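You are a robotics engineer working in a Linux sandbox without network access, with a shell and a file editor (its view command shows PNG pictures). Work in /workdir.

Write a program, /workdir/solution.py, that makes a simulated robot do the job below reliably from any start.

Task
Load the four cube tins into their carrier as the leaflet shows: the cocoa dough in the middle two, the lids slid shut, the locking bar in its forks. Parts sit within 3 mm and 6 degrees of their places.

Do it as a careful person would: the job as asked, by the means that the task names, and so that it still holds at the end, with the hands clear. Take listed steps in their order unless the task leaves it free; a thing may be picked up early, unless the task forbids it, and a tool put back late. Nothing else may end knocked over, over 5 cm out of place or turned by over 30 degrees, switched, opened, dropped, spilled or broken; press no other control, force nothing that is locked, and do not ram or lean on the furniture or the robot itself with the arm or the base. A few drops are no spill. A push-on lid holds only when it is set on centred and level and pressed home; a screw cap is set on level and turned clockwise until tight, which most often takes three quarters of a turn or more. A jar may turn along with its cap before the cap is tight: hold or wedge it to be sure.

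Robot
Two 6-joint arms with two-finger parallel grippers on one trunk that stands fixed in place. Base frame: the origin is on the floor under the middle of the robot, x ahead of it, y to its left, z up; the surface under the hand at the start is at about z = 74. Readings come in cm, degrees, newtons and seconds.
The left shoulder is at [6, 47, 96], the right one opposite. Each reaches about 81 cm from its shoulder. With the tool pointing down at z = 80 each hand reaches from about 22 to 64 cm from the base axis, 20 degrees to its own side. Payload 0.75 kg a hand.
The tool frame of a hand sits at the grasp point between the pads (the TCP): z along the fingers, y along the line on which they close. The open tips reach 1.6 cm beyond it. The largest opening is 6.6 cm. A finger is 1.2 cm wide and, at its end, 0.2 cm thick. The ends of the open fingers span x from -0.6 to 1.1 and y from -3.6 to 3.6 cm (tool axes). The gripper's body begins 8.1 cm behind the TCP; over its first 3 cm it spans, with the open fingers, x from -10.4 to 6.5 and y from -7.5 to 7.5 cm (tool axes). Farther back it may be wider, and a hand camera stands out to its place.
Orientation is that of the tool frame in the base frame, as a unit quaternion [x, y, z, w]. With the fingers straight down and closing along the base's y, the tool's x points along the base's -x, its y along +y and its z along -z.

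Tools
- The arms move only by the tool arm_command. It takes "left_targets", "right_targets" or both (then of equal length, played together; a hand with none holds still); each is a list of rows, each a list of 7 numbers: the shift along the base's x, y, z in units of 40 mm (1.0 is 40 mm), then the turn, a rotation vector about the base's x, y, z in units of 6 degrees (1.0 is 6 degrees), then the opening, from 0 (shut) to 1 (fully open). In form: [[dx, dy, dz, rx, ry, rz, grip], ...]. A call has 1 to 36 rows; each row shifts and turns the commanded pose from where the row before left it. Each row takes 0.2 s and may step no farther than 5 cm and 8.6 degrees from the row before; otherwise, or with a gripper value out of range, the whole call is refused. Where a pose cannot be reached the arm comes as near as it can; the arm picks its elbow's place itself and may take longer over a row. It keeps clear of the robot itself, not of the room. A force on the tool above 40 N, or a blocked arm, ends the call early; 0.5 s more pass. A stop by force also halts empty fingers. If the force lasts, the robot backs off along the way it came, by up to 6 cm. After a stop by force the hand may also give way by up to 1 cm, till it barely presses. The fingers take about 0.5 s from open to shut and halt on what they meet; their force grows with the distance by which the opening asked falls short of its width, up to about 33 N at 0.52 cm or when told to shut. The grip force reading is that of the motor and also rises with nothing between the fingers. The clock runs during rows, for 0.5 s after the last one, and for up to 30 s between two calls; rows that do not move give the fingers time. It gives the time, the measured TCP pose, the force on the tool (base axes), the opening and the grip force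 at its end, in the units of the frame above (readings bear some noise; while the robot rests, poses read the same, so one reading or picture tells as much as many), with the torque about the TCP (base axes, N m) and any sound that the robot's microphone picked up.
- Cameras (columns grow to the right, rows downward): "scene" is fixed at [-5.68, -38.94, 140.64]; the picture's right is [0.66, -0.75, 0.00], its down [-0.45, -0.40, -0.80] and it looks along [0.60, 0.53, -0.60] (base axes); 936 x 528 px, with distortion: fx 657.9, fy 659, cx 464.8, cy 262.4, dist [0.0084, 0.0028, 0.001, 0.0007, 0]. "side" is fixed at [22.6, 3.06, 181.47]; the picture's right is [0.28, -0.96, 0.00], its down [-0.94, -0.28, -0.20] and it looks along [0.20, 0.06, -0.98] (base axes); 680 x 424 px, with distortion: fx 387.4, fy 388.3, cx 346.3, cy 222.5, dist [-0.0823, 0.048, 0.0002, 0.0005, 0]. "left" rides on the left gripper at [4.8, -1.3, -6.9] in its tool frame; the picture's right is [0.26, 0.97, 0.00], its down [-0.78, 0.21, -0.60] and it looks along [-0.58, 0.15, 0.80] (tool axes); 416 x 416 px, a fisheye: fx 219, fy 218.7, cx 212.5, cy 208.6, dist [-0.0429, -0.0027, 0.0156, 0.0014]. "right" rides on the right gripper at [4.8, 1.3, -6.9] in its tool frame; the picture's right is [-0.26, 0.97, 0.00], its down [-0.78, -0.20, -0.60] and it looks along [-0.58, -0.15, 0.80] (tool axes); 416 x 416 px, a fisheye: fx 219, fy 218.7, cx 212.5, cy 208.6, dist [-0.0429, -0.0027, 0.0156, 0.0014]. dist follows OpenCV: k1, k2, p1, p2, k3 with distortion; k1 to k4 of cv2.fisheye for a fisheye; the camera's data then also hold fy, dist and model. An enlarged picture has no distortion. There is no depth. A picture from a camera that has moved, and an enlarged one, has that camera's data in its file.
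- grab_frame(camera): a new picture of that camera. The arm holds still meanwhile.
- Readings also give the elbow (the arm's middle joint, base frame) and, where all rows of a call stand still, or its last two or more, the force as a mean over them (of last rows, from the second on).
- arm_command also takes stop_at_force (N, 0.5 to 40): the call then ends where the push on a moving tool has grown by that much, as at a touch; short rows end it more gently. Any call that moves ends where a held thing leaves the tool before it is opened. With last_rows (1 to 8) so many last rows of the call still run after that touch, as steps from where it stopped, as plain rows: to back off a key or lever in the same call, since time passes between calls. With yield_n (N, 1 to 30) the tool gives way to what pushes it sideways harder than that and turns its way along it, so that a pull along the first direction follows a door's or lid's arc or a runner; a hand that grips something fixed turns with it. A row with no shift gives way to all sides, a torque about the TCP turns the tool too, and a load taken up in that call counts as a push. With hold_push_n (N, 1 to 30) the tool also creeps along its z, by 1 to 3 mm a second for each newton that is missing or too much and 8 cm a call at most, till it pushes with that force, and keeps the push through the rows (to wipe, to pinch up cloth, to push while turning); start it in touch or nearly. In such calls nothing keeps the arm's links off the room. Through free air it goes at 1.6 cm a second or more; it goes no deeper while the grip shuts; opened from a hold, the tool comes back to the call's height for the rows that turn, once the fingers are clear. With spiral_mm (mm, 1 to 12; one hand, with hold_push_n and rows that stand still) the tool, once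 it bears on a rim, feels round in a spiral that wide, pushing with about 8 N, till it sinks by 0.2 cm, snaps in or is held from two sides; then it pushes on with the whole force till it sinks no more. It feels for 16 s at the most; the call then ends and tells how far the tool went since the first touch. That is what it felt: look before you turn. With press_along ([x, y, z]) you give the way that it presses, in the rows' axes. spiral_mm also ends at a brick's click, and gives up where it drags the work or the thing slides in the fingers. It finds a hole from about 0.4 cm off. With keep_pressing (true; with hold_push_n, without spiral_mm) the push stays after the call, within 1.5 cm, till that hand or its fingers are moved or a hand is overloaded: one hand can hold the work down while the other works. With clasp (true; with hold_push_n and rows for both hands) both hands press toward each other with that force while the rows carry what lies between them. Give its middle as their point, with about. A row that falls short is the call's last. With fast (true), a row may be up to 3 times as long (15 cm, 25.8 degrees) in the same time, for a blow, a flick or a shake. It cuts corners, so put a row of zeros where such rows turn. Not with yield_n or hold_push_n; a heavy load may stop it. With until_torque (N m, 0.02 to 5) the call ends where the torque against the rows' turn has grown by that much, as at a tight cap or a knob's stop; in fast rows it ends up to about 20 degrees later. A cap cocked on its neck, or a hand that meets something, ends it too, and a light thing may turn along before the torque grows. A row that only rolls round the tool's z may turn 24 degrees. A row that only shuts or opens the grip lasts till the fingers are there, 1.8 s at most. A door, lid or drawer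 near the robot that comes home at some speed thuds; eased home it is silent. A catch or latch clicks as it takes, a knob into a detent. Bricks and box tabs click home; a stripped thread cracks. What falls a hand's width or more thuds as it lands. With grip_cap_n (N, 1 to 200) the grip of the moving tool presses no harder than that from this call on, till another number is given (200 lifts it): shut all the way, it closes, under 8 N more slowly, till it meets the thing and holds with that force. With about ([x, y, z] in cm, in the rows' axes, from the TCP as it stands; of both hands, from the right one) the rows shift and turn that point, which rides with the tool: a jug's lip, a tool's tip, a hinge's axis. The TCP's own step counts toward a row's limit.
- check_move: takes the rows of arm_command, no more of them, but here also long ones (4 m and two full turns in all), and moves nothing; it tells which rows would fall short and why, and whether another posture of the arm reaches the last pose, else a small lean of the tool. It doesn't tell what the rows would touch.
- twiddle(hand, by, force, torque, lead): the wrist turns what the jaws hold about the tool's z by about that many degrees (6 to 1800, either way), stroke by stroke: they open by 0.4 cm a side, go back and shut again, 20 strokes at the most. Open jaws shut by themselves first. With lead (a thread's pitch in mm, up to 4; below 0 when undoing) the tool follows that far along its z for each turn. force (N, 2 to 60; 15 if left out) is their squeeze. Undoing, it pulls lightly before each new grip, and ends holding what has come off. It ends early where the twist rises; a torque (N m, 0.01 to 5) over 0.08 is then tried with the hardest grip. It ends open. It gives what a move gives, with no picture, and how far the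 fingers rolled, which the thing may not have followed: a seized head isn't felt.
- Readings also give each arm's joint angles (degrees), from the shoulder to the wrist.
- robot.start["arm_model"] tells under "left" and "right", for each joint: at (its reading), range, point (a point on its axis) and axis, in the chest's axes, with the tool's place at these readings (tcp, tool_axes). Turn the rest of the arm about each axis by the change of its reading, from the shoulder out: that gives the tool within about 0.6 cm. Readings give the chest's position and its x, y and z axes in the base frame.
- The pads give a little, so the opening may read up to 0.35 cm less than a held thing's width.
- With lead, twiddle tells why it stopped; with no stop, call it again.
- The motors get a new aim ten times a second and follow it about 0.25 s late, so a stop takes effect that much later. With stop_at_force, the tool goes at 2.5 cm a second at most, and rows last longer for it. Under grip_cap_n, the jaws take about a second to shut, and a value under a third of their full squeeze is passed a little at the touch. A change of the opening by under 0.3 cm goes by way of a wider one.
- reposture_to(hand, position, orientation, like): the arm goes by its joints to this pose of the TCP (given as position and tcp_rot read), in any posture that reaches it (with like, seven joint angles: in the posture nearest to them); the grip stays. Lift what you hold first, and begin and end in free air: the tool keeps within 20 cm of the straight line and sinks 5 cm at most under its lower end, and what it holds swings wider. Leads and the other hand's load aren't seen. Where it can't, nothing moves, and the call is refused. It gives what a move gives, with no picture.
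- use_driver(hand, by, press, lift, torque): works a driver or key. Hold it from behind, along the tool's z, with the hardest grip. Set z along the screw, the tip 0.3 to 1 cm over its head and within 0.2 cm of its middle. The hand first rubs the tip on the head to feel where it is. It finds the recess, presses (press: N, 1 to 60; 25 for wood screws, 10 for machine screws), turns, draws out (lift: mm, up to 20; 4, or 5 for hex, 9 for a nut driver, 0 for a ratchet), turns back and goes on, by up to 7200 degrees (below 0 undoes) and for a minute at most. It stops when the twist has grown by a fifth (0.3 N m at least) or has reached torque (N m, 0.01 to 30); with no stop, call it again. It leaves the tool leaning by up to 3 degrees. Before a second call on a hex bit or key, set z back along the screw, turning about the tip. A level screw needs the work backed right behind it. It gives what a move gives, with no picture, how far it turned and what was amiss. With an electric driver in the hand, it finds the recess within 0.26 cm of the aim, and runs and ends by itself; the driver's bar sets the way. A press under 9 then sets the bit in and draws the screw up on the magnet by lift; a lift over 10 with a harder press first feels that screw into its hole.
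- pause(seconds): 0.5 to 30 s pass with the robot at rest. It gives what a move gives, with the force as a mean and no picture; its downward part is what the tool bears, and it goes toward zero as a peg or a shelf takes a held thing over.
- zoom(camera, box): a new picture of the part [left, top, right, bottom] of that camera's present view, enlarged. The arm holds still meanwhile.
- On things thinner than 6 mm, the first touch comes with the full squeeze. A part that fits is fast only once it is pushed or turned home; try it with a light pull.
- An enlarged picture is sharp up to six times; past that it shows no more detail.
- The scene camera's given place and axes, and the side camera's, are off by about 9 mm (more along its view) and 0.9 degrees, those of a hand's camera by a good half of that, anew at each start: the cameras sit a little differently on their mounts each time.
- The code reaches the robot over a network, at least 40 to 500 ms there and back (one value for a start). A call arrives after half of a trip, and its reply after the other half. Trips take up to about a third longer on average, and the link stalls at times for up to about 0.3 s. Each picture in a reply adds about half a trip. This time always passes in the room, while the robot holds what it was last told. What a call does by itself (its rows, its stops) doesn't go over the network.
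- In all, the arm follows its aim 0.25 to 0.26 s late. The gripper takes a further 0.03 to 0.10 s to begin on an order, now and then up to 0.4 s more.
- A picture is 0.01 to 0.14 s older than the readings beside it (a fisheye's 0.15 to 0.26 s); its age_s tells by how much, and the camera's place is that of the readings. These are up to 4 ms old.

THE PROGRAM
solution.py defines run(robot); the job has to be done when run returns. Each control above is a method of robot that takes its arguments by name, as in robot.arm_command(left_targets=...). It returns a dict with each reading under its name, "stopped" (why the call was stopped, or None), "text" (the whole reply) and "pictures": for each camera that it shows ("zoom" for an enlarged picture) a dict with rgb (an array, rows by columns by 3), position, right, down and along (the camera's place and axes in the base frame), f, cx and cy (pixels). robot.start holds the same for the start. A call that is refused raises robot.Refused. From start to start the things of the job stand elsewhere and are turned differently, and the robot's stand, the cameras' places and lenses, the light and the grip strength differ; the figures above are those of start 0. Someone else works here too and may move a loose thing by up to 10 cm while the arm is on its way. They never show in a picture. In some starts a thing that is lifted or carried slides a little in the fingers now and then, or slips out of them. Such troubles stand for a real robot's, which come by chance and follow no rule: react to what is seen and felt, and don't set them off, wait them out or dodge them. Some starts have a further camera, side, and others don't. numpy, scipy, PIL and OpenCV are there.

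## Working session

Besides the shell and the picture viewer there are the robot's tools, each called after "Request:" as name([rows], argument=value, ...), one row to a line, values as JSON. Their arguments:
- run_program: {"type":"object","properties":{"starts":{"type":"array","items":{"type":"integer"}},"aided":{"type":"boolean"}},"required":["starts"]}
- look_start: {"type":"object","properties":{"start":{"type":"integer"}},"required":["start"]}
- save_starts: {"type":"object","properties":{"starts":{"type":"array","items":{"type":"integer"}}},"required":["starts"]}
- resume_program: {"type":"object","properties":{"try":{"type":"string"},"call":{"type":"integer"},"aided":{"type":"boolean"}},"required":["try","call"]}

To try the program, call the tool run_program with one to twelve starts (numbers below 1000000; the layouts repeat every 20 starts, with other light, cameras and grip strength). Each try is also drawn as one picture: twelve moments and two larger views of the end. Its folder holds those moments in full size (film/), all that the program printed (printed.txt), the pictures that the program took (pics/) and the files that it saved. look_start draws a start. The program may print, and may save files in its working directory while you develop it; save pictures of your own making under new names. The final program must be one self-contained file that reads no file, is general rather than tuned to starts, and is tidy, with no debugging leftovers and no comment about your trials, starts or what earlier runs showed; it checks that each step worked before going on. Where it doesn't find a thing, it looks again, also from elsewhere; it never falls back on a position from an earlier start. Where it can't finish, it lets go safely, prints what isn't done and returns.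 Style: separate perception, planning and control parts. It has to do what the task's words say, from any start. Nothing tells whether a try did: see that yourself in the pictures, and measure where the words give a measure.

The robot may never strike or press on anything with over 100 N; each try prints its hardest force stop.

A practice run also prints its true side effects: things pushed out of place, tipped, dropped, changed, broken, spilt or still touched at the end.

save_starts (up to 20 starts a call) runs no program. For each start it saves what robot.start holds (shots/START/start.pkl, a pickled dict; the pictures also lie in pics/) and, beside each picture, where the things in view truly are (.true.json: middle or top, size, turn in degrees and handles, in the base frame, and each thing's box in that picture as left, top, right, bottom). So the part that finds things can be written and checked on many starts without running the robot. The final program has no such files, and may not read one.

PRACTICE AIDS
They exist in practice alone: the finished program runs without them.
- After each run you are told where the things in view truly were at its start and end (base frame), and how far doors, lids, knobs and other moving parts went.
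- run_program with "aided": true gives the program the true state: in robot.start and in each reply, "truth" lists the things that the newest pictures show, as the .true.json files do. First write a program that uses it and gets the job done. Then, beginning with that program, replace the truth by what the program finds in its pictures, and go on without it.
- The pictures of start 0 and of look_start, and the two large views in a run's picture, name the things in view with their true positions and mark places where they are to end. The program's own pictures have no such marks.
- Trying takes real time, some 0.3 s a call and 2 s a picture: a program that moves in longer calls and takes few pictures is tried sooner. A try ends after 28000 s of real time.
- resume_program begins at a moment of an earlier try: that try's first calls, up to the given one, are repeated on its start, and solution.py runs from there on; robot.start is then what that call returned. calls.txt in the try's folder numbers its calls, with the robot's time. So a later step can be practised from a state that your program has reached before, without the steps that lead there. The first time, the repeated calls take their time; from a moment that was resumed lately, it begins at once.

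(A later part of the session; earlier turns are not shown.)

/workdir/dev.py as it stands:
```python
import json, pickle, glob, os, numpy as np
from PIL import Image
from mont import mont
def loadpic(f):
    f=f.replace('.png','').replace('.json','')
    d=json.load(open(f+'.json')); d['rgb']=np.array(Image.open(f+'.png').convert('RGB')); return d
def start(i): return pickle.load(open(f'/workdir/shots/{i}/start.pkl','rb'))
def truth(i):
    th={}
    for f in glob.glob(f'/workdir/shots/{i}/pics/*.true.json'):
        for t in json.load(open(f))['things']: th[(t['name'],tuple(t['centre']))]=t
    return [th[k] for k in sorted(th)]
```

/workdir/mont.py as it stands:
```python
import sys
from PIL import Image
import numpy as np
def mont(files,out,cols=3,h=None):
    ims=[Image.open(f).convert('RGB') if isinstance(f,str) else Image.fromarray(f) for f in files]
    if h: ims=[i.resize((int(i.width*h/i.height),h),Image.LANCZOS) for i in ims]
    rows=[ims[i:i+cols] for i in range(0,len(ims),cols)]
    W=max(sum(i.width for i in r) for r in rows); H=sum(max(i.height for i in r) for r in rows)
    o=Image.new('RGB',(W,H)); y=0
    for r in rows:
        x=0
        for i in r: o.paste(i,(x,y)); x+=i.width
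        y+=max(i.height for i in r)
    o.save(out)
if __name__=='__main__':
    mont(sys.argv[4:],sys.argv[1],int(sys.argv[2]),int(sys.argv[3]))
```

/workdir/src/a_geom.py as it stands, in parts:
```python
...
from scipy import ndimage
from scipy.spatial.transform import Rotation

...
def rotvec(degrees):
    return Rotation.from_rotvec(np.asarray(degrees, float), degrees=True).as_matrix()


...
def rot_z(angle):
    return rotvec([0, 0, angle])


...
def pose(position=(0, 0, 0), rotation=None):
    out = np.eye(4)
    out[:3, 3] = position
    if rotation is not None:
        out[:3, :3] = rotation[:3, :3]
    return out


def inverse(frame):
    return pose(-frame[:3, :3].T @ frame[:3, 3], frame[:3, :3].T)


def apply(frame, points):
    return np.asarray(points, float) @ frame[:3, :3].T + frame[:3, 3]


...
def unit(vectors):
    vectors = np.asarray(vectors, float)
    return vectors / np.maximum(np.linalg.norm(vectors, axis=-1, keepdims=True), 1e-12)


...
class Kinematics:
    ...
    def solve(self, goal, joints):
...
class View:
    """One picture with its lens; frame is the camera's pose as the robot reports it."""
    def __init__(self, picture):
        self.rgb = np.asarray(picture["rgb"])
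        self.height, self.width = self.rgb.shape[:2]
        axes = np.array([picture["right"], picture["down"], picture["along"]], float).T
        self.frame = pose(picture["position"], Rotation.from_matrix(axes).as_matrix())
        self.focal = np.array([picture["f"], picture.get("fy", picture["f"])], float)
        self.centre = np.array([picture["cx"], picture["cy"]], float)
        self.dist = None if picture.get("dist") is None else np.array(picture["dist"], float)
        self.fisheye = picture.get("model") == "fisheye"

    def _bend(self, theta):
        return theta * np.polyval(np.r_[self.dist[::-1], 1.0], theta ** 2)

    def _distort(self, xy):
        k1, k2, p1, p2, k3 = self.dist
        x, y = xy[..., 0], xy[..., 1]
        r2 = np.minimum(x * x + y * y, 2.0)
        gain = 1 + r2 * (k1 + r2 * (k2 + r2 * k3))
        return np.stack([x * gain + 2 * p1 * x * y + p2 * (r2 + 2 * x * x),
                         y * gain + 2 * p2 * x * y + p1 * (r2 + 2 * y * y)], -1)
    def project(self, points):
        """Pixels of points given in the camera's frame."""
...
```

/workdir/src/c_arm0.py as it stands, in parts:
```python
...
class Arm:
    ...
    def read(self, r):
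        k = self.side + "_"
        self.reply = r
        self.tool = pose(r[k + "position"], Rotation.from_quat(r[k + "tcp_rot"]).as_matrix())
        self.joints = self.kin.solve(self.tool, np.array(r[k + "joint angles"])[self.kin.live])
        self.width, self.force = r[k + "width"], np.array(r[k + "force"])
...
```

Request:
run_program(starts=[0,1,4])

```text
start 0: the program ran to its end; ended at 90 s after 105 calls; force stops 0; side effects: none; picture: runs/006_start0/film.png
truly, at the start (base frame, cm): tin carrier middle [60.6, 17.5, 77.2], turned -86.0 degrees; cube tin middle [43.7, 40.1, 76.7], turned -114.0 degrees; frozen plain dough roll middle [47.2, 25.8, 76.4], turned -85.0 degrees; sliding lid middle [42.2, -5.7, 75.4], turned -110.0 degrees; cube tin middle [47.5, 48.8, 76.7], turned -84.0 degrees; frozen cocoa dough roll middle [48.5, 11.8, 76.4], turned -15.0 degrees; sliding lid middle [40.8, -15.8, 75.4], turned -113.0 degrees; cube tin middle [54.4, 40.8, 76.7], turned -92.0 degrees; frozen cocoa dough roll middle [49.1, 4.9, 76.4], turned 55.0 degrees; sliding lid middle [64.9, -8.4, 75.4], turned -103.0 degrees; cube tin middle [57.3, 54.0, 76.7], turned -98.0 degrees; frozen plain dough roll middle [47.9, 18.8, 76.4], turned 125.0 degrees; sliding lid middle [53.2, -9.7, 75.4], turned -67.0 degrees; locking bar middle [68.6, 20.3, 74.8], turned -88.0 degrees; valve cage middle [46.5, -28.5, 75.5], turned -90.0 degrees; valve ball middle [48.5, -36.1, 75.5], turned -90.0 degrees
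truly, at the end (base frame, cm): tin carrier middle [60.6, 17.5, 77.2], turned -86.0 degrees; cube tin middle [43.7, 40.1, 76.7], turned -114.0 degrees; frozen plain dough roll middle [47.2, 25.8, 76.4], turned -85.0 degrees; sliding lid middle [42.2, -5.7, 75.4], turned -110.0 degrees; cube tin middle [47.5, 48.8, 76.7], turned -84.0 degrees; frozen cocoa dough roll middle [48.5, 11.8, 76.4], turned -15.0 degrees; sliding lid middle [40.8, -15.8, 75.4], turned -113.0 degrees; cube tin middle [54.4, 40.8, 76.7], turned -92.0 degrees; frozen cocoa dough roll middle [49.1, 4.9, 76.4], turned 55.0 degrees; sliding lid middle [64.9, -8.4, 75.4], turned -103.0 degrees; cube tin middle [57.3, 54.0, 76.7], turned -98.0 degrees; frozen plain dough roll middle [47.9, 18.8, 76.4], turned 125.0 degrees; sliding lid middle [53.2, -9.7, 75.4], turned -67.0 degrees; locking bar middle [68.6, 20.3, 74.8], turned -88.0 degrees; dough tray middle [48.2, 15.3, 74.4], turned -85.0 degrees; valve cage middle [46.5, -28.5, 75.5], turned -90.0 degrees

start 1: the program ran to its end; ended at 62 s after 77 calls; force stops 0; side effects: none; picture: runs/006_start1/film.png
truly, at the start (base frame, cm): tin carrier middle [58.7, 17.1, 77.2], turned -93.0 degrees; cube tin middle [40.3, 35.2, 76.7], turned -90.0 degrees; frozen plain dough roll middle [42.8, 25.5, 76.4], turned -90.0 degrees; sliding lid middle [42.9, -5.3, 75.4], turned -99.0 degrees; cube tin middle [34.1, 43.2, 76.7], turned -86.0 degrees; frozen cocoa dough roll middle [42.7, 11.5, 76.4], turned -20.0 degrees; sliding lid middle [33.4, -7.4, 75.4], turned -86.0 degrees; cube tin middle [59.2, 39.2, 76.7], turned -90.0 degrees; frozen cocoa dough roll middle [42.7, 4.5, 76.4], turned 50.0 degrees; sliding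 lid middle [54.0, -6.4, 75.4], turned -81.0 degrees; cube tin middle [47.9, 43.5, 76.7], turned -99.0 degrees; frozen plain dough roll middle [42.8, 18.5, 76.4], turned 120.0 degrees; sliding lid middle [65.7, -15.6, 75.4], turned -86.0 degrees; locking bar middle [69.1, 15.2, 74.8], turned -85.0 degrees; dough tray middle [42.8, 15.0, 74.4], turned -90.0 degrees; valve cage middle [46.5, -28.5, 75.5], turned -90.0 degrees
truly, at the end (base frame, cm): tin carrier middle [58.7, 17.1, 77.2], turned -93.0 degrees; cube tin middle [40.3, 35.2, 76.7], turned -90.0 degrees; frozen plain dough roll middle [42.8, 25.5, 76.4], turned -90.0 degrees; sliding lid middle [42.9, -5.3, 75.4], turned -99.0 degrees; cube tin middle [34.1, 43.2, 76.7], turned -86.0 degrees; frozen cocoa dough roll middle [42.7, 11.5, 76.4], turned -20.0 degrees; sliding lid middle [33.4, -7.4, 75.4], turned -86.0 degrees; cube tin middle [59.2, 39.2, 76.7], turned -90.0 degrees; frozen cocoa dough roll middle [42.7, 4.5, 76.4], turned 50.0 degrees; sliding lid middle [54.0, -6.4, 75.4], turned -81.0 degrees; cube tin middle [47.9, 43.5, 76.7], turned -99.0 degrees; frozen plain dough roll middle [42.8, 18.5, 76.4], turned 120.0 degrees; sliding lid middle [65.7, -15.6, 75.4], turned -86.0 degrees; locking bar middle [69.1, 15.2, 74.8], turned -85.0 degrees; dough tray middle [42.8, 15.0, 74.4], turned -90.0 degrees; leaflet middle [83.0, 12.2, 87.3], turned -87.0 degrees

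start 4: the program ran to its end; ended at 64 s after 77 calls; force stops 0; side effects: none; picture: runs/006_start4/film.png
truly, at the start (base frame, cm): tin carrier middle [62.6, 16.8, 77.2], turned -89.0 degrees; cube tin middle [41.7, 39.1, 76.7], turned -106.0 degrees; frozen plain dough roll middle [49.0, 27.9, 76.4], turned -110.0 degrees; sliding lid middle [45.8, -5.2, 75.4], turned -119.0 degrees; cube tin middle [40.5, 50.9, 76.7], turned -123.0 degrees; frozen cocoa dough roll middle [44.3, 14.7, 76.4], turned -40.0 degrees; sliding lid middle [46.4, -16.0, 75.4], turned -68.0 degrees; cube tin middle [50.6, 39.2, 76.7], turned -88.0 degrees; frozen cocoa dough roll middle [41.9, 8.1, 76.4], turned 30.0 degrees; sliding lid middle [58.0, -5.7, 75.4], turned -94.0 degrees; cube tin middle [64.7, 48.3, 76.7], turned -54.0 degrees; frozen plain dough roll middle [46.6, 21.3, 76.4], turned 100.0 degrees; sliding lid middle [62.8, -16.8, 75.4], turned -113.0 degrees; locking bar middle [69.8, 24.3, 74.8], turned -88.0 degrees; dough tray middle [45.4, 18.0, 74.4], turned -110.0 degrees; valve cage middle [46.5, -28.5, 75.5], turned -90.0 degrees
truly, at the end (base frame, cm): tin carrier middle [62.6, 16.8, 77.2], turned -89.0 degrees; cube tin middle [41.7, 39.1, 76.7], turned -106.0 degrees; frozen plain dough roll middle [49.0, 27.9, 76.4], turned -110.0 degrees; sliding lid middle [45.8, -5.2, 75.4], turned -119.0 degrees; cube tin middle [40.5, 50.9, 76.7], turned -123.0 degrees; frozen cocoa dough roll middle [44.3, 14.7, 76.4], turned -40.0 degrees; sliding lid middle [46.4, -16.0, 75.4], turned -68.0 degrees; cube tin middle [50.6, 39.2, 76.7], turned -88.0 degrees; frozen cocoa dough roll middle [41.9, 8.1, 76.4], turned 30.0 degrees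; sliding lid middle [58.0, -5.7, 75.4], turned -94.0 degrees; cube tin middle [64.7, 48.3, 76.7], turned -54.0 degrees; frozen plain dough roll middle [46.6, 21.3, 76.4], turned 100.0 degrees; sliding lid middle [62.8, -16.8, 75.4], turned -113.0 degrees; locking bar middle [69.8, 24.3, 74.8], turned -88.0 degrees; dough tray middle [45.4, 18.0, 74.4], turned -110.0 degrees; leaflet middle [82.8, 14.7, 87.3], turned -88.0 degrees
```

```bash
cd /workdir/runs/006_start0; python3 ../../mont.py /workdir/pics/m.png 4 416 t0a.png t1a.png t2a.png t3a.png t0b.png t1b.png t2b.png t3b.png g100z.png g042z.png g010z.png g000z.png;  python3 ../../mont.py /workdir/pics/m2.png 2 526 f?.png ../002_start0/car3.png
```

```text
(no output)
```

View /workdir/pics/m.png

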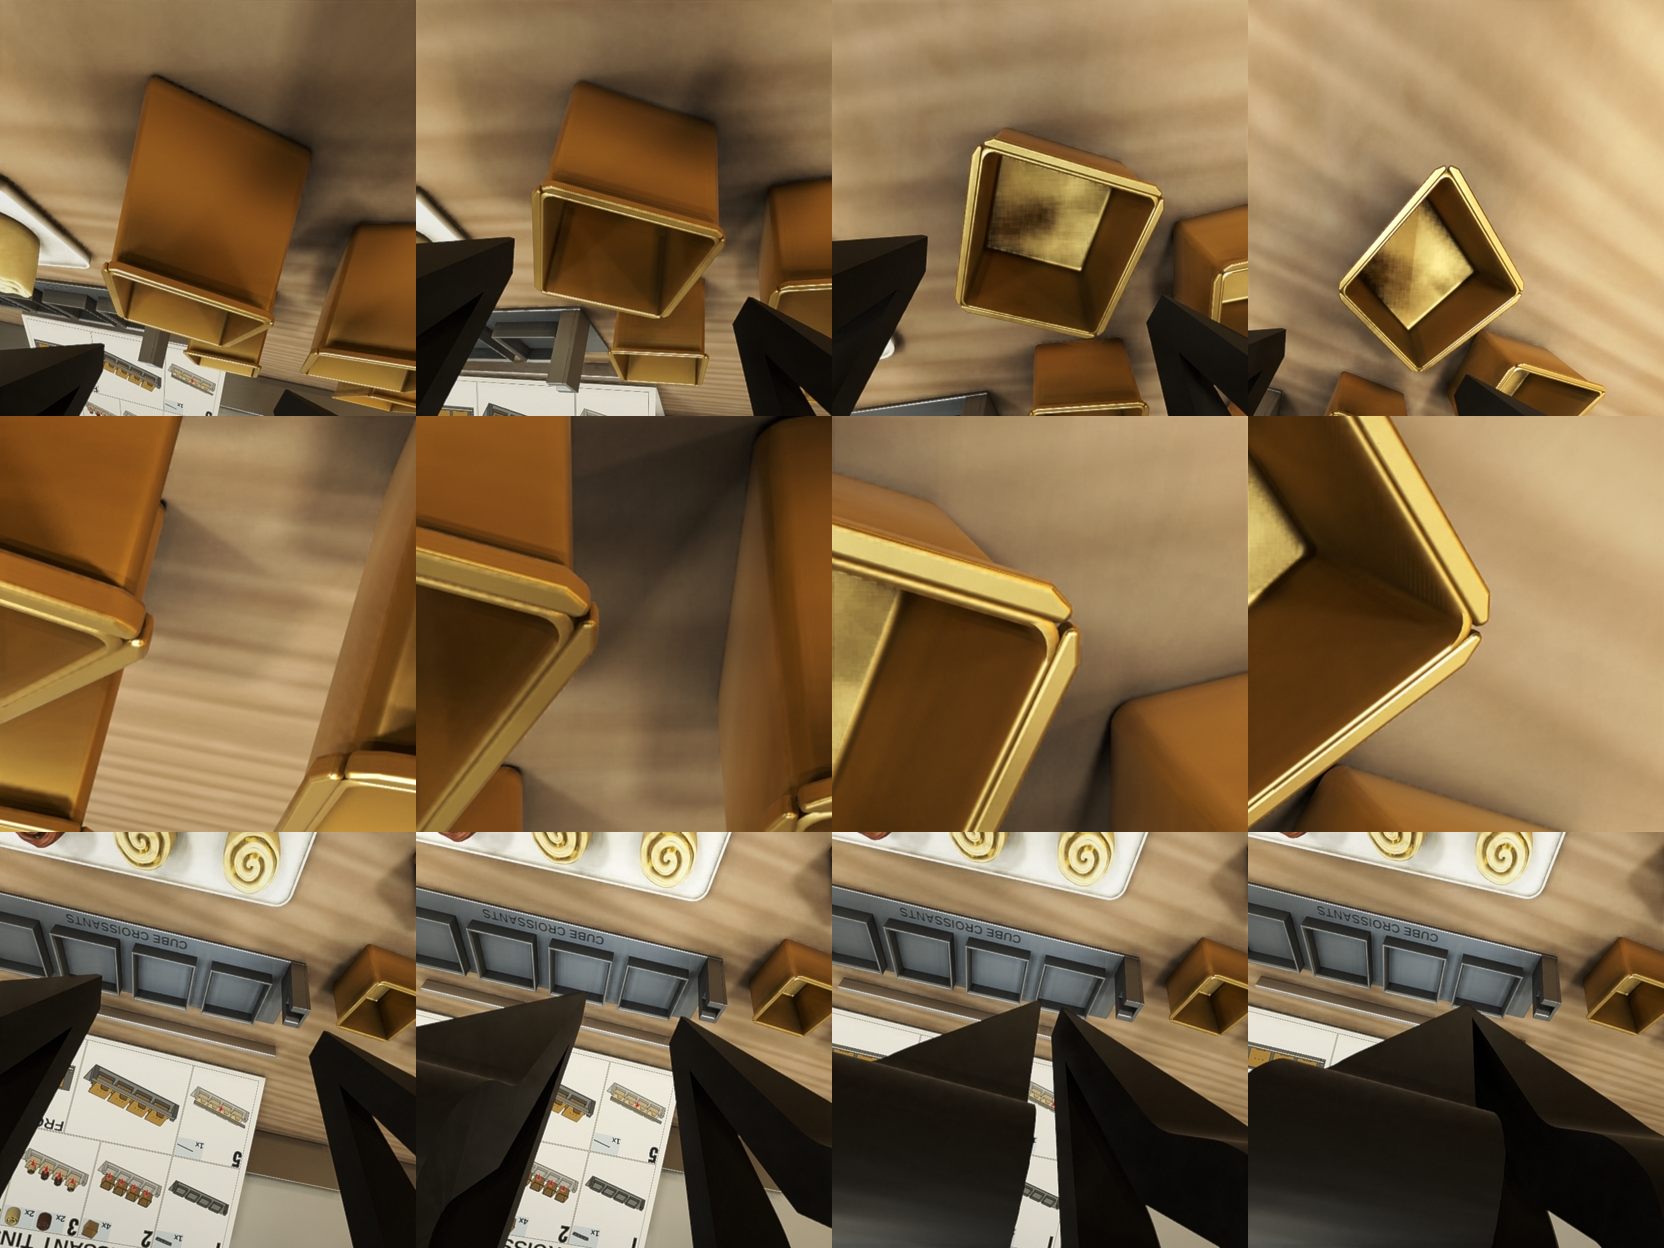

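View /workdir/pics/m2.png

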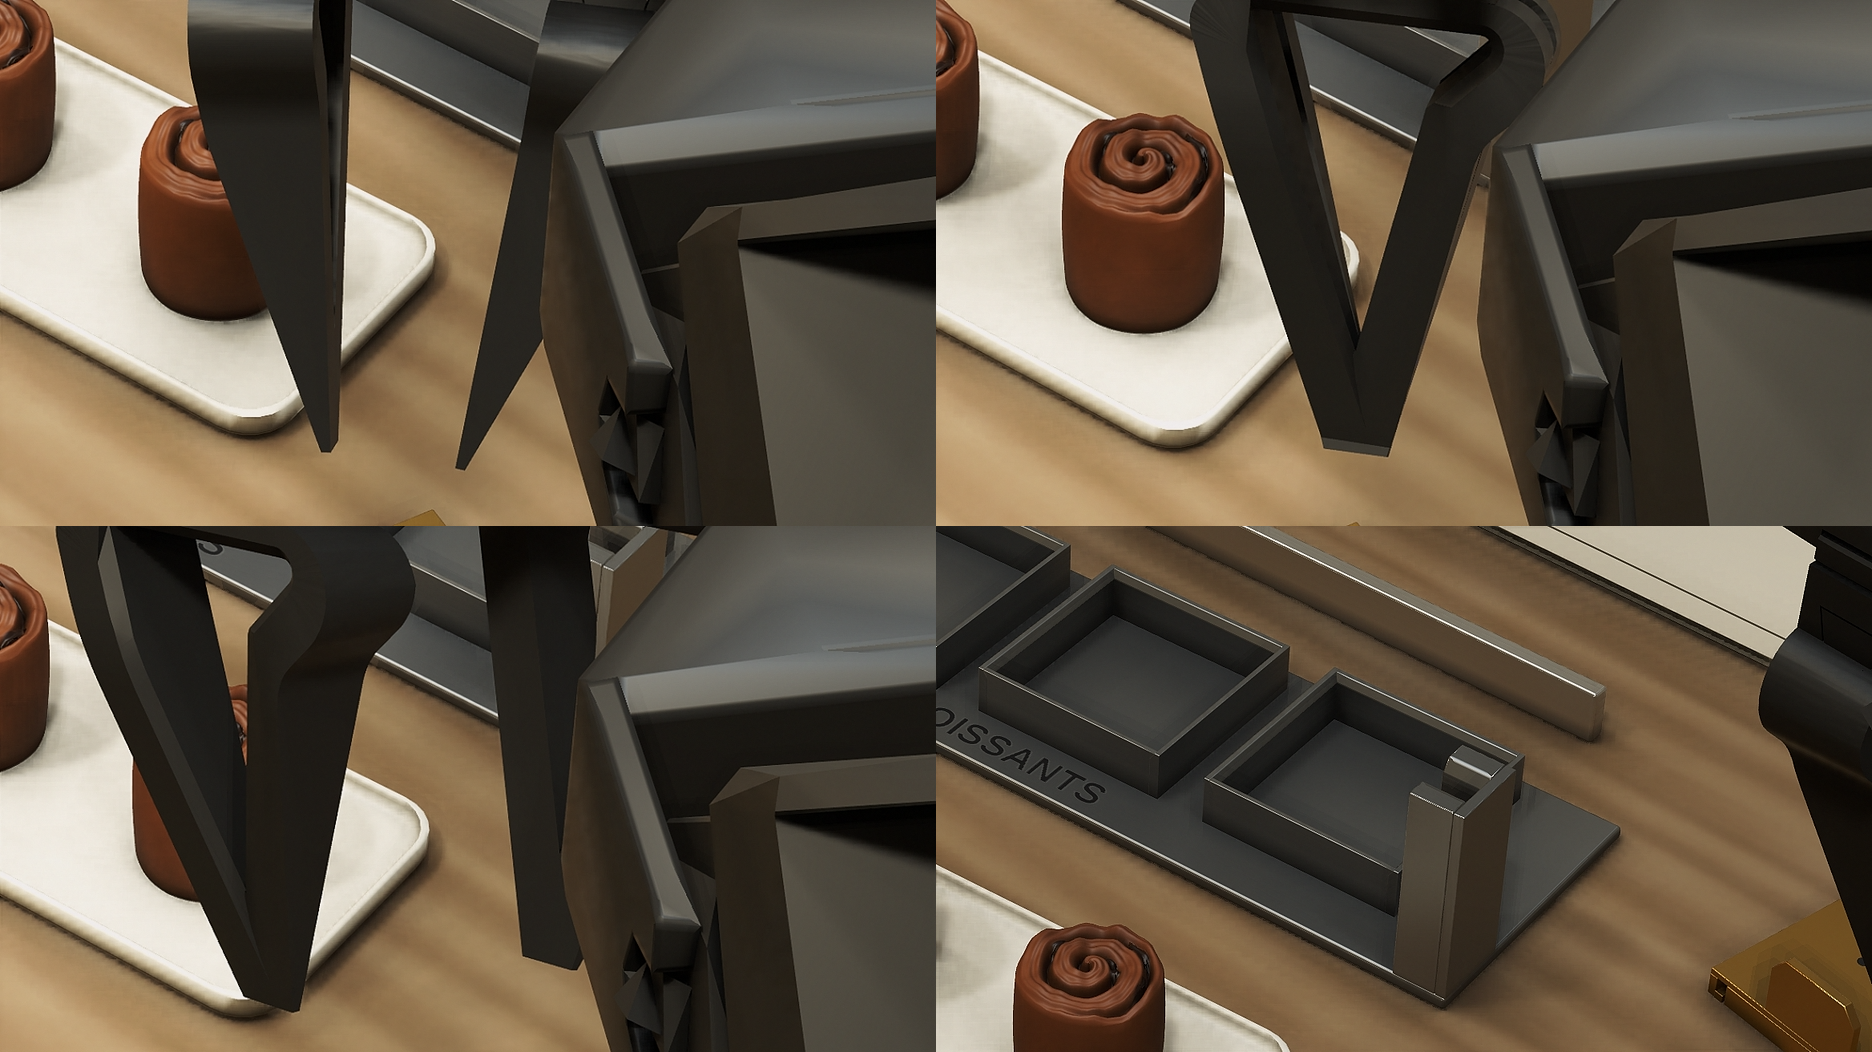

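```bash
cd /workdir; sed -i 's/^from scipy.spatial.transform/from scipy.spatial import ConvexHull\nfrom scipy.spatial.transform/' src/a_geom.py
cat > src/b1_shape.py <<'E'


# ============================================================================
# Perception: shapes made of convex solids, and their fit to a picture's edges
# ============================================================================

def box(xs, ys, zs):
    return np.array(list(itertools.product(xs, ys, zs)), float)


def square_ring(profile, centre=(0, 0)):
    """Four mitred walls; profile lists (half width, height) round the wall's section."""
    wall = np.array([[half, side * half, z] for half, z in profile for side in (-1, 1)])
    return [wall @ rot_z(90 * k).T + [*centre, 0] for k in range(4)]


def mirrored(*solids):
    return [np.asarray(solid, float) * [1, side, 1] for solid in solids for side in (1, -1)]


class Shape:
    """A union of convex solids, with its edges cut into short pieces."""

    def __init__(self, solids, piece=0.8, keep=None):
        hulls = [ConvexHull(solid) for solid in solids]
        planes = [np.unique(hull.equations.round(6), axis=0) for hull in hulls]
        self.planes = np.vstack(planes)
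        self.starts = np.cumsum([0] + [len(p) for p in planes[:-1]])
        self.corners = np.vstack(solids)
        pieces = [p for hull in hulls for p in self._pieces(hull, piece)]
        middles, halves, faces = (np.array(column) for column in zip(*pieces))
        around = np.radians(np.arange(5, 360, 10))[None, :, None]
        ring = np.cos(around) * faces[:, None, 0] + np.sin(around) * np.cross(unit(halves), faces[:, 0])[:, None]
        buried = (self.distance(middles[:, None] + 0.01 * ring) < 0).mean(1)
        smooth = (faces[:, 0] * faces[:, 1]).sum(1) > 0.93
        real = np.where(smooth, buried < 0.55, (np.abs(buried - 0.5) > 0.05) & (buried < 0.9))
        real &= np.isin(np.arange(len(real)), np.unique(middles.round(2), axis=0, return_index=True)[1])
        if keep is not None:
            real &= keep(middles)
        self.middles, self.halves, self.faces, self.smooth = middles[real], halves[real], faces[real], smooth[real]

    @staticmethod
    def _pieces(hull, piece):
        for i, neighbours in enumerate(hull.neighbors):
            for k, j in enumerate(neighbours):
                normals = hull.equations[[i, j], :3]
                a, b = hull.points[np.delete(hull.simplices[i], k)]
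                length = np.linalg.norm(b - a)
                if j < i or normals[0] @ normals[1] > 0.9999 or length < 0.35:
                    continue
                count = max(1, round(length / piece))
                for share in (np.arange(count) + 0.5) / count:
                    yield a + share * (b - a), (b - a) / count / 2, normals

    def distance(self, points):
        """Rough signed distance of points from the shape."""
        heights = points @ self.planes[:, :3].T + self.planes[:, 3]
        return np.maximum.reduceat(heights, self.starts, axis=-1).min(-1)

    def hides(self, points, eye, margin=-0.004):
        """Which points the shape hides from the eye."""
        near = points @ self.planes[:, :3].T + self.planes[:, 3] - margin
        far = self.planes[:, :3] @ eye + self.planes[:, 3] - margin
        crossing = near / np.where(np.abs(near - far) < 1e-9, 1e-9, near - far)
        enter = np.where(near > 0, np.where(far > 0, 2.0, crossing), 0.0)
        leave = np.where((near <= 0) & (far > 0), crossing, 1.0)
        return (np.maximum.reduceat(enter, self.starts, axis=1) < np.minimum.reduceat(leave, self.starts, axis=1)).any(1)

    def visible(self, eye):
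        """Which edge pieces show from the eye, and which are outlines."""
        facing = np.einsum("nkd,nd->nk", self.faces, eye - self.middles) > 0
        outline = facing[:, 0] != facing[:, 1]
        return np.where(self.smooth, outline, facing.any(1)) & ~self.hides(self.middles, eye), outline


class Edges:
    """The picture's edges near the edge pieces of a shape, as posed in the camera's frame."""

    PEAKS = 4

    def __init__(self, view, shape, in_camera, reach, screens=()):
        self.view = view
        shown, outline = shape.visible(inverse(in_camera)[:3, 3])
        points = apply(in_camera, shape.middles)
        for screen, frame in screens:
            back = inverse(frame)
            shown &= ~screen.hides(apply(back, points), back[:3, 3], margin=0.02)
        centres = view.project(points)
        halves = view.project(apply(in_camera, shape.middles + shape.halves)) - centres
        shown &= view.shows(centres) & (points[:, 2] > 1) & (np.linalg.norm(halves, axis=1) > 0.8)
        self.index = np.flatnonzero(shown)
        self.points, self.outline = shape.middles[shown], outline[shown]
        self.centres, halves = centres[shown], halves[shown]
        self.normals = unit(halves[:, ::-1] * [1, -1])
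        self.weights = np.minimum(np.linalg.norm(halves, axis=1) / 4, 1) * np.where(self.outline, 1.0, 0.6)
        self.offsets = np.zeros((len(self.points), self.PEAKS))
        self.strengths = np.zeros_like(self.offsets)
        if len(self.points):
            self._find_peaks(halves, int(np.ceil(reach)) + 2)

    def _find_peaks(self, halves, reach):
        across = np.arange(-reach, reach + 1.0)
        along = np.linspace(-0.8, 0.8, 7)
        spots = (self.centres[:, None, None] + across[None, :, None, None] * self.normals[:, None, None]
                 + along[None, None, :, None] * halves[:, None, None])
        strips = self.view.sample(self.view.tones, spots.reshape(len(spots), -1, 2)).reshape(*spots.shape[:3], 3)
        slopes = (strips[:, 2:] - strips[:, :-2]) / 2
        response = np.linalg.norm(slopes.mean(2), axis=-1)
        low, middle, high = response[:, :-2], response[:, 1:-1], response[:, 2:]
        peaks = np.where((middle >= low) & (middle > high), middle, 0)
        places = across[2:-2] + np.clip(0.5 * (low - high) / np.minimum(low - 2 * middle + high, -1e-9), -0.5, 0.5)
        nearby = ndimage.maximum_filter1d(middle, 7, axis=1)
        peaks = peaks ** 2 / (peaks ** 2 + EDGE_CONTRAST ** 2) * peaks / (nearby + 1e-9)
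        best = np.argsort(-peaks * np.exp(-(places / reach) ** 2), axis=1)[:, :self.PEAKS]
        self.offsets = np.take_along_axis(places, best, 1)
        self.strengths = np.take_along_axis(peaks, best, 1)

    def slide(self, in_camera, points=None):
        """How far (pixels) each piece has moved across itself at another pose."""
        pixels = self.view.project(apply(in_camera, self.points if points is None else points))
        return ((pixels - self.centres) * self.normals).sum(1)

    def match(self, slide, blur):
        """For each piece: its miss (pixels), the trust in it, and its support."""
        misses = self.offsets - slide[:, None]
        likely = self.strengths * np.exp(-0.5 * (misses / blur) ** 2)
        total = likely.sum(1)
        return (likely * misses).sum(1) / (total + 1e-9), self.weights * total / (total + 0.15), likely.max(1)

    def support(self, in_camera, blur):
        return (self.match(self.slide(in_camera), blur)[2] * self.weights).sum() / (self.weights.sum() + 2)


EDGE_CONTRAST = 0.035


def nudge(values):
    return pose(values[:3], rotvec(values[3:]))
E
python3 - <<'E'
s=open('/workdir/src/a_geom.py').read()
s=s.replace('''        self.fisheye = picture.get("model") == "fisheye"
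''','''        self.fisheye = picture.get("model") == "fisheye"
        self.tones = np.log(cv2.GaussianBlur(self.rgb.astype(np.float32), (0, 0), 0.7) + 60)

    def shows(self, pixels, border=4):
        inside = ((pixels > border) & (pixels < [self.width - border - 1, self.height - border - 1])).all(-1)
        return inside & (np.linalg.norm((pixels - self.centre) / self.focal, axis=-1) < 1.03) if self.fisheye else inside

    @staticmethod
    def sample(image, pixels):
        return cv2.remap(image, pixels.astype(np.float32), None, cv2.INTER_LINEAR, borderMode=cv2.BORDER_REPLICATE)
''')
open('/workdir/src/a_geom.py','w').write(s)
E
cat > t5.py <<'E'
from dev import *
exec(open('src/a_geom.py').read()); exec(open('src/b1_shape.py').read())
from scipy.optimize import least_squares
np.set_printoptions(precision=3,suppress=True,linewidth=200)
fs=sorted(glob.glob('runs/002_start0/pics/*zoom.png'))
va=View(loadpic(fs[6])); vb=View(loadpic(fs[5]))
# carrier: params
def pts(p):
    cx,pitch,h,H,t,px,py=p
    A=[([4.35,17.2,t],(227,110)),([4.35,-17.2,t],(820,388)),([-4.35,-17.2,0],(712,498)),([-4.35,17.2,0],(104,192)),
       ([cx-h,1.5*pitch+h,H],(170,164)),([cx+h,1.5*pitch+h,H],(256,109)),([cx+h,1.5*pitch-h,H],(352,152)),([cx-h,1.5*pitch-h,H],(268,212)),
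       ([cx-h,-1.5*pitch+h,H],(562,356)),([cx+h,-1.5*pitch+h,H],(642,289)),([-4.35,-py,6.4],(689,365)),([-4.35,-17.2,6.4],(721,381)),([px,-17.2,6.4],(755,346)),([-4.35,17.2,6.4],(94,79)),([px,17.2,6.4],(129,59)),([px,py,6.4],(153,70))]
    B=[([4.35,17.2,t],(93,130)),([4.35,-17.2,t],(647,244)),([-4.35,-17.2,0],(619,381)),([-4.35,17.2,0],(57,262)),
       ([cx-h,1.5*pitch+h,H],(105,232)),([cx+h,1.5*pitch+h,H],(131,139)),([cx+h,-1.5*pitch-h,H],(602,236)),([cx-h,-1.5*pitch-h,H],(584,333)),([-4.35,17.2,6.4],(38,222)),([px,17.2,6.4],(50,186)),([px,-17.2,6.4],(641,309)),([-4.35,-17.2,6.4],(634,350))]
    return A,B
T0=pose([60.6,17.5,74],rot_z(4))
def res(x):
    o=[]
    for v,P,d in zip((va,vb),pts(x[:7]),(x[7:13],x[13:19])):
        o+=[(v.project(apply(inverse(v.frame)@T0@nudge(d),[a for a,b in P]))-[b for a,b in P]).ravel(),d/2]
    return np.concatenate(o)
r=least_squares(res,np.r_[1.2,7.6,2.9,1.7,.3,-2.2,15.8,np.zeros(12)]); print(r.x, r.fun.std())
E
python3 t5.py
```

```text
[ 0.549  7.601  3.039  1.768  0.091 -1.958 15.668 -0.36   0.049  1.028  0.587 -1.012 -0.985  0.858 -0.346 -1.21   0.539 -0.585  0.065] 0.8148861754258503
```

```bash
cd /workdir; cat >> src/b1_shape.py <<'E'


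def fit(view, shape, place, spread, reach, start=None, screens=(), finest=1.0):
    """Adjust the values that place() turns into the shape's pose in the camera's frame, till it lies on the edges.

    spread is the expected size of each value, reach the first search width (pixels).
    Gives the values and the share of the edges that the picture bears out.
    """
    spread = np.asarray(spread, float)
    values = np.zeros(len(spread)) if start is None else np.array(start, float)
    blur = max(reach / 2, finest)
    while True:
        edges = Edges(view, shape, place(values), 2.5 * blur, screens)
        if len(edges.points) < 6:
            return values, 0.0
        slopes = np.stack([edges.slide(place(values + step)) / 0.01 for step in 0.01 * np.eye(len(values))], 1)
        change = np.zeros(len(values))
        for _ in range(6):
            miss, trust, _ = edges.match(slopes @ change, blur)
            weighted = slopes.T * trust / blur ** 2
            change += np.linalg.solve(weighted @ slopes + np.diag(2 / spread ** 2),
                                      weighted @ miss - 2 * (values + change) / spread ** 2)
        values = values + change
        if blur <= finest:
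            return values, edges.support(place(values), 1.2 * finest)
        blur = max(blur * 0.6, finest)
E
cat >> dev.py <<'E'
import cv2
def draw(view,items,scale=2,img=None):
    im=cv2.resize(view.rgb,None,fx=scale,fy=scale,interpolation=cv2.INTER_CUBIC) if img is None else img
    for it in items:
        shape,T=it[:2]; col=it[2] if len(it)>2 else (0,255,0)
        sh,ol=shape.visible(np.linalg.inv(T)[:3,3])
        ap=lambda P: P@T[:3,:3].T+T[:3,3]
        a=view.project(ap(shape.middles-.5*shape.halves))[sh]; b=view.project(ap(shape.middles+.5*shape.halves))[sh]
        for p,q in zip(a,b):
            if np.abs(p).max()<5000 and np.abs(q).max()<5000:
                cv2.line(im,tuple((((p+.5)*scale-.5)*16).astype(int)),tuple((((q+.5)*scale-.5)*16).astype(int)),col,1,cv2.LINE_AA,4)
    return im
np.set_printoptions(precision=3,suppress=True,linewidth=200)
E
cat > shapefit.py <<'E'
from dev import *
exec(open('src/a_geom.py').read()); exec(open('src/b1_shape.py').read())
from scipy.spatial import cKDTree
def shapefit(make,p,views,poses,blurs=(4,3,2,1.5,1.2,1,1),sp=0.15):
    names=list(p); x=np.array([p[k] for k in names],float); x0=x.copy(); n=len(x)
    for blur in blurs:
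        S=make(**dict(zip(names,x))); D=[]
        for i in range(n):
            S2=make(**dict(zip(names,x+0.002*np.eye(n)[i]))); d,j=cKDTree(S2.middles).query(S.middles)
            D.append(np.where(d[:,None]<0.02,S2.middles[j]-S.middles,0))
        N=n+6*len(views); H=np.zeros((N,N)); g=np.zeros(N)
        H[:n,:n]+=np.eye(n)/sp**2; g[:n]-=(x-x0)/sp**2; H+=1e-2*np.eye(N); sup=[]
        for k,(v,T) in enumerate(zip(views,poses)):
            E=Edges(v,S,T,2.5*blur); J=np.zeros((len(E.points),N))
            for i in range(n): J[:,i]=E.slide(T,E.points+D[i][E.index])/0.002
            for i in range(6): J[:,n+6*k+i]=E.slide(T@nudge(.01*np.eye(6)[i]))/.01
            m,t,_=E.match(np.zeros(len(J)),blur); H+=(J.T*t/blur**2)@J; g+=(J.T*t/blur**2)@m; sup.append(E.support(T,1.2))
        d=np.linalg.solve(H,g); x+=d[:n]
        poses=[T@nudge(d[n+6*k:n+6*k+6]) for k,T in enumerate(poses)]
    print({k:round(float(a),3) for k,a in zip(names,x)},np.array(sup).round(2))
    return make(**dict(zip(names,x))),poses
def multi(v,S,T0,spread,reach,n=20,finest=1.0):
    rng=np.random.default_rng(0); best=None
    for k in range(n):
        r=fit(v,S,T0,spread,reach,start=rng.normal(size=len(spread))*spread*(k>0)*.7,finest=finest)
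        if best is None or r[1]>best[1]: best=r
    return best
def carrier(cx=.55,pitch=7.6,h=3.04,H=1.8,t=.2,px=-1.95,py=15.7,hi=2.7,ht=2.95,Hc=1.4,ew=16.95,sl=.4,sc=.65,sz=4.6,cz=6.0,L=17.2,W=4.35,PH=6.4):
    s=[box([-W,W],[-L,L],[0,t])]
    for k in (-1.5,-.5,.5,1.5): s+=square_ring([(h,0),(h,H),(ht,H),(hi,Hc),(hi,0)],(cx,k*pitch))
    m=(px-W)/2
    prong=lambda xo,sg:[[x,y,z] for x,z in((xo,0),(xo,PH),(m+sg*sc,PH),(m+sg*sl,cz),(m+sg*sl,0)) for y in (py,L)]
    s+=mirrored(box([-W,px],[py,L],[0,sz]),box([-W,px],[ew,L],[0,PH]),prong(-W,-1),prong(px,1))
    return Shape(s,1.2)
E
cat > t6.py <<'E'
from shapefit import *
import time
fs=sorted(glob.glob('runs/002_start0/pics/*zoom.png'))
T0=pose([60.6,17.5,74],rot_z(4))
da=[-0.36,0.049,1.028,0.587,-1.012,-0.985]; db=[0.858,-0.346,-1.21,0.539,-0.585,0.065]
views=[View(loadpic(fs[i])) for i in (6,5,7,8)]
poses=[inverse(v.frame)@T0@nudge(np.array(d)) for v,d in zip(views,(da,db,da,da))]
S=carrier(); print(len(S.middles),len(S.planes))
for k in (0,1,4,5,8,12):
    v=View(pickle.load(open(f'runs/006_start0/c{k:02d}.pkl','rb'))); t=time.time()
    pl=lambda d: inverse(v.frame)@T0@nudge(d)
    x,s=multi(v,S,pl,np.array([.7,.7,.7,3,3,3]),12,6); print(k,x,s,time.time()-t)
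    views.append(v);poses.append(pl(x))
S,poses=shapefit(carrier,dict(cx=.55,pitch=7.6,h=3.04,H=1.8,t=.2,px=-1.95,py=15.7,hi=2.7,ht=2.95,Hc=1.4,ew=16.95,sl=.4,sc=.65,sz=4.6,cz=6.0,W=4.35,PH=6.4),views,poses,blurs=(3,2,2,1.5,1.5,1.2,1,1,1))
mont([draw(views[2],[(S,poses[2])],2)[300:1000,400:1400],draw(views[3],[(S,poses[3])],2)[100:800,400:1200],draw(views[5],[(S,poses[5])],2.4)[:500],draw(views[4],[(S,poses[4])],2)[:500]],'pics/m.png',2)
E
python3 t6.py
```

```text
559 170
0 [-0.48   0.313 -0.229  0.225 -0.045 -0.87 ] 0.5872013333624889 0.16519594192504883
1 [-0.508  0.383 -0.456  1.049  0.953 -0.917] 0.6512654701114221 0.1522068977355957
4 [-0.519  0.395 -0.289  1.468  0.709 -0.496] 0.6586204154970582 0.16443443298339844
5 [-0.165  0.652 -0.098  1.475  0.658  0.028] 0.6525792084729749 0.15670084953308105
8 [-0.207  0.378  0.091  1.655  1.075  0.189] 0.6865561400141681 0.14690518379211426
12 [-0.397  0.767 -0.739  1.294  0.368 -1.049] 0.5570139566742618 0.14238595962524414
{'cx': 0.54, 'pitch': 7.605, 'h': 2.977, 'H': 1.781, 't': 0.359, 'px': -1.932, 'py': 15.632, 'hi': 2.908, 'ht': 2.966, 'Hc': 1.45, 'ew': 16.924, 'sl': 0.362, 'sc': 0.605, 'sz': 4.596, 'cz': 6.025, 'W': 4.285, 'PH': 6.366} [0.85 0.76 0.78 0.82 0.7  0.81 0.81 0.79 0.82 0.65]
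```

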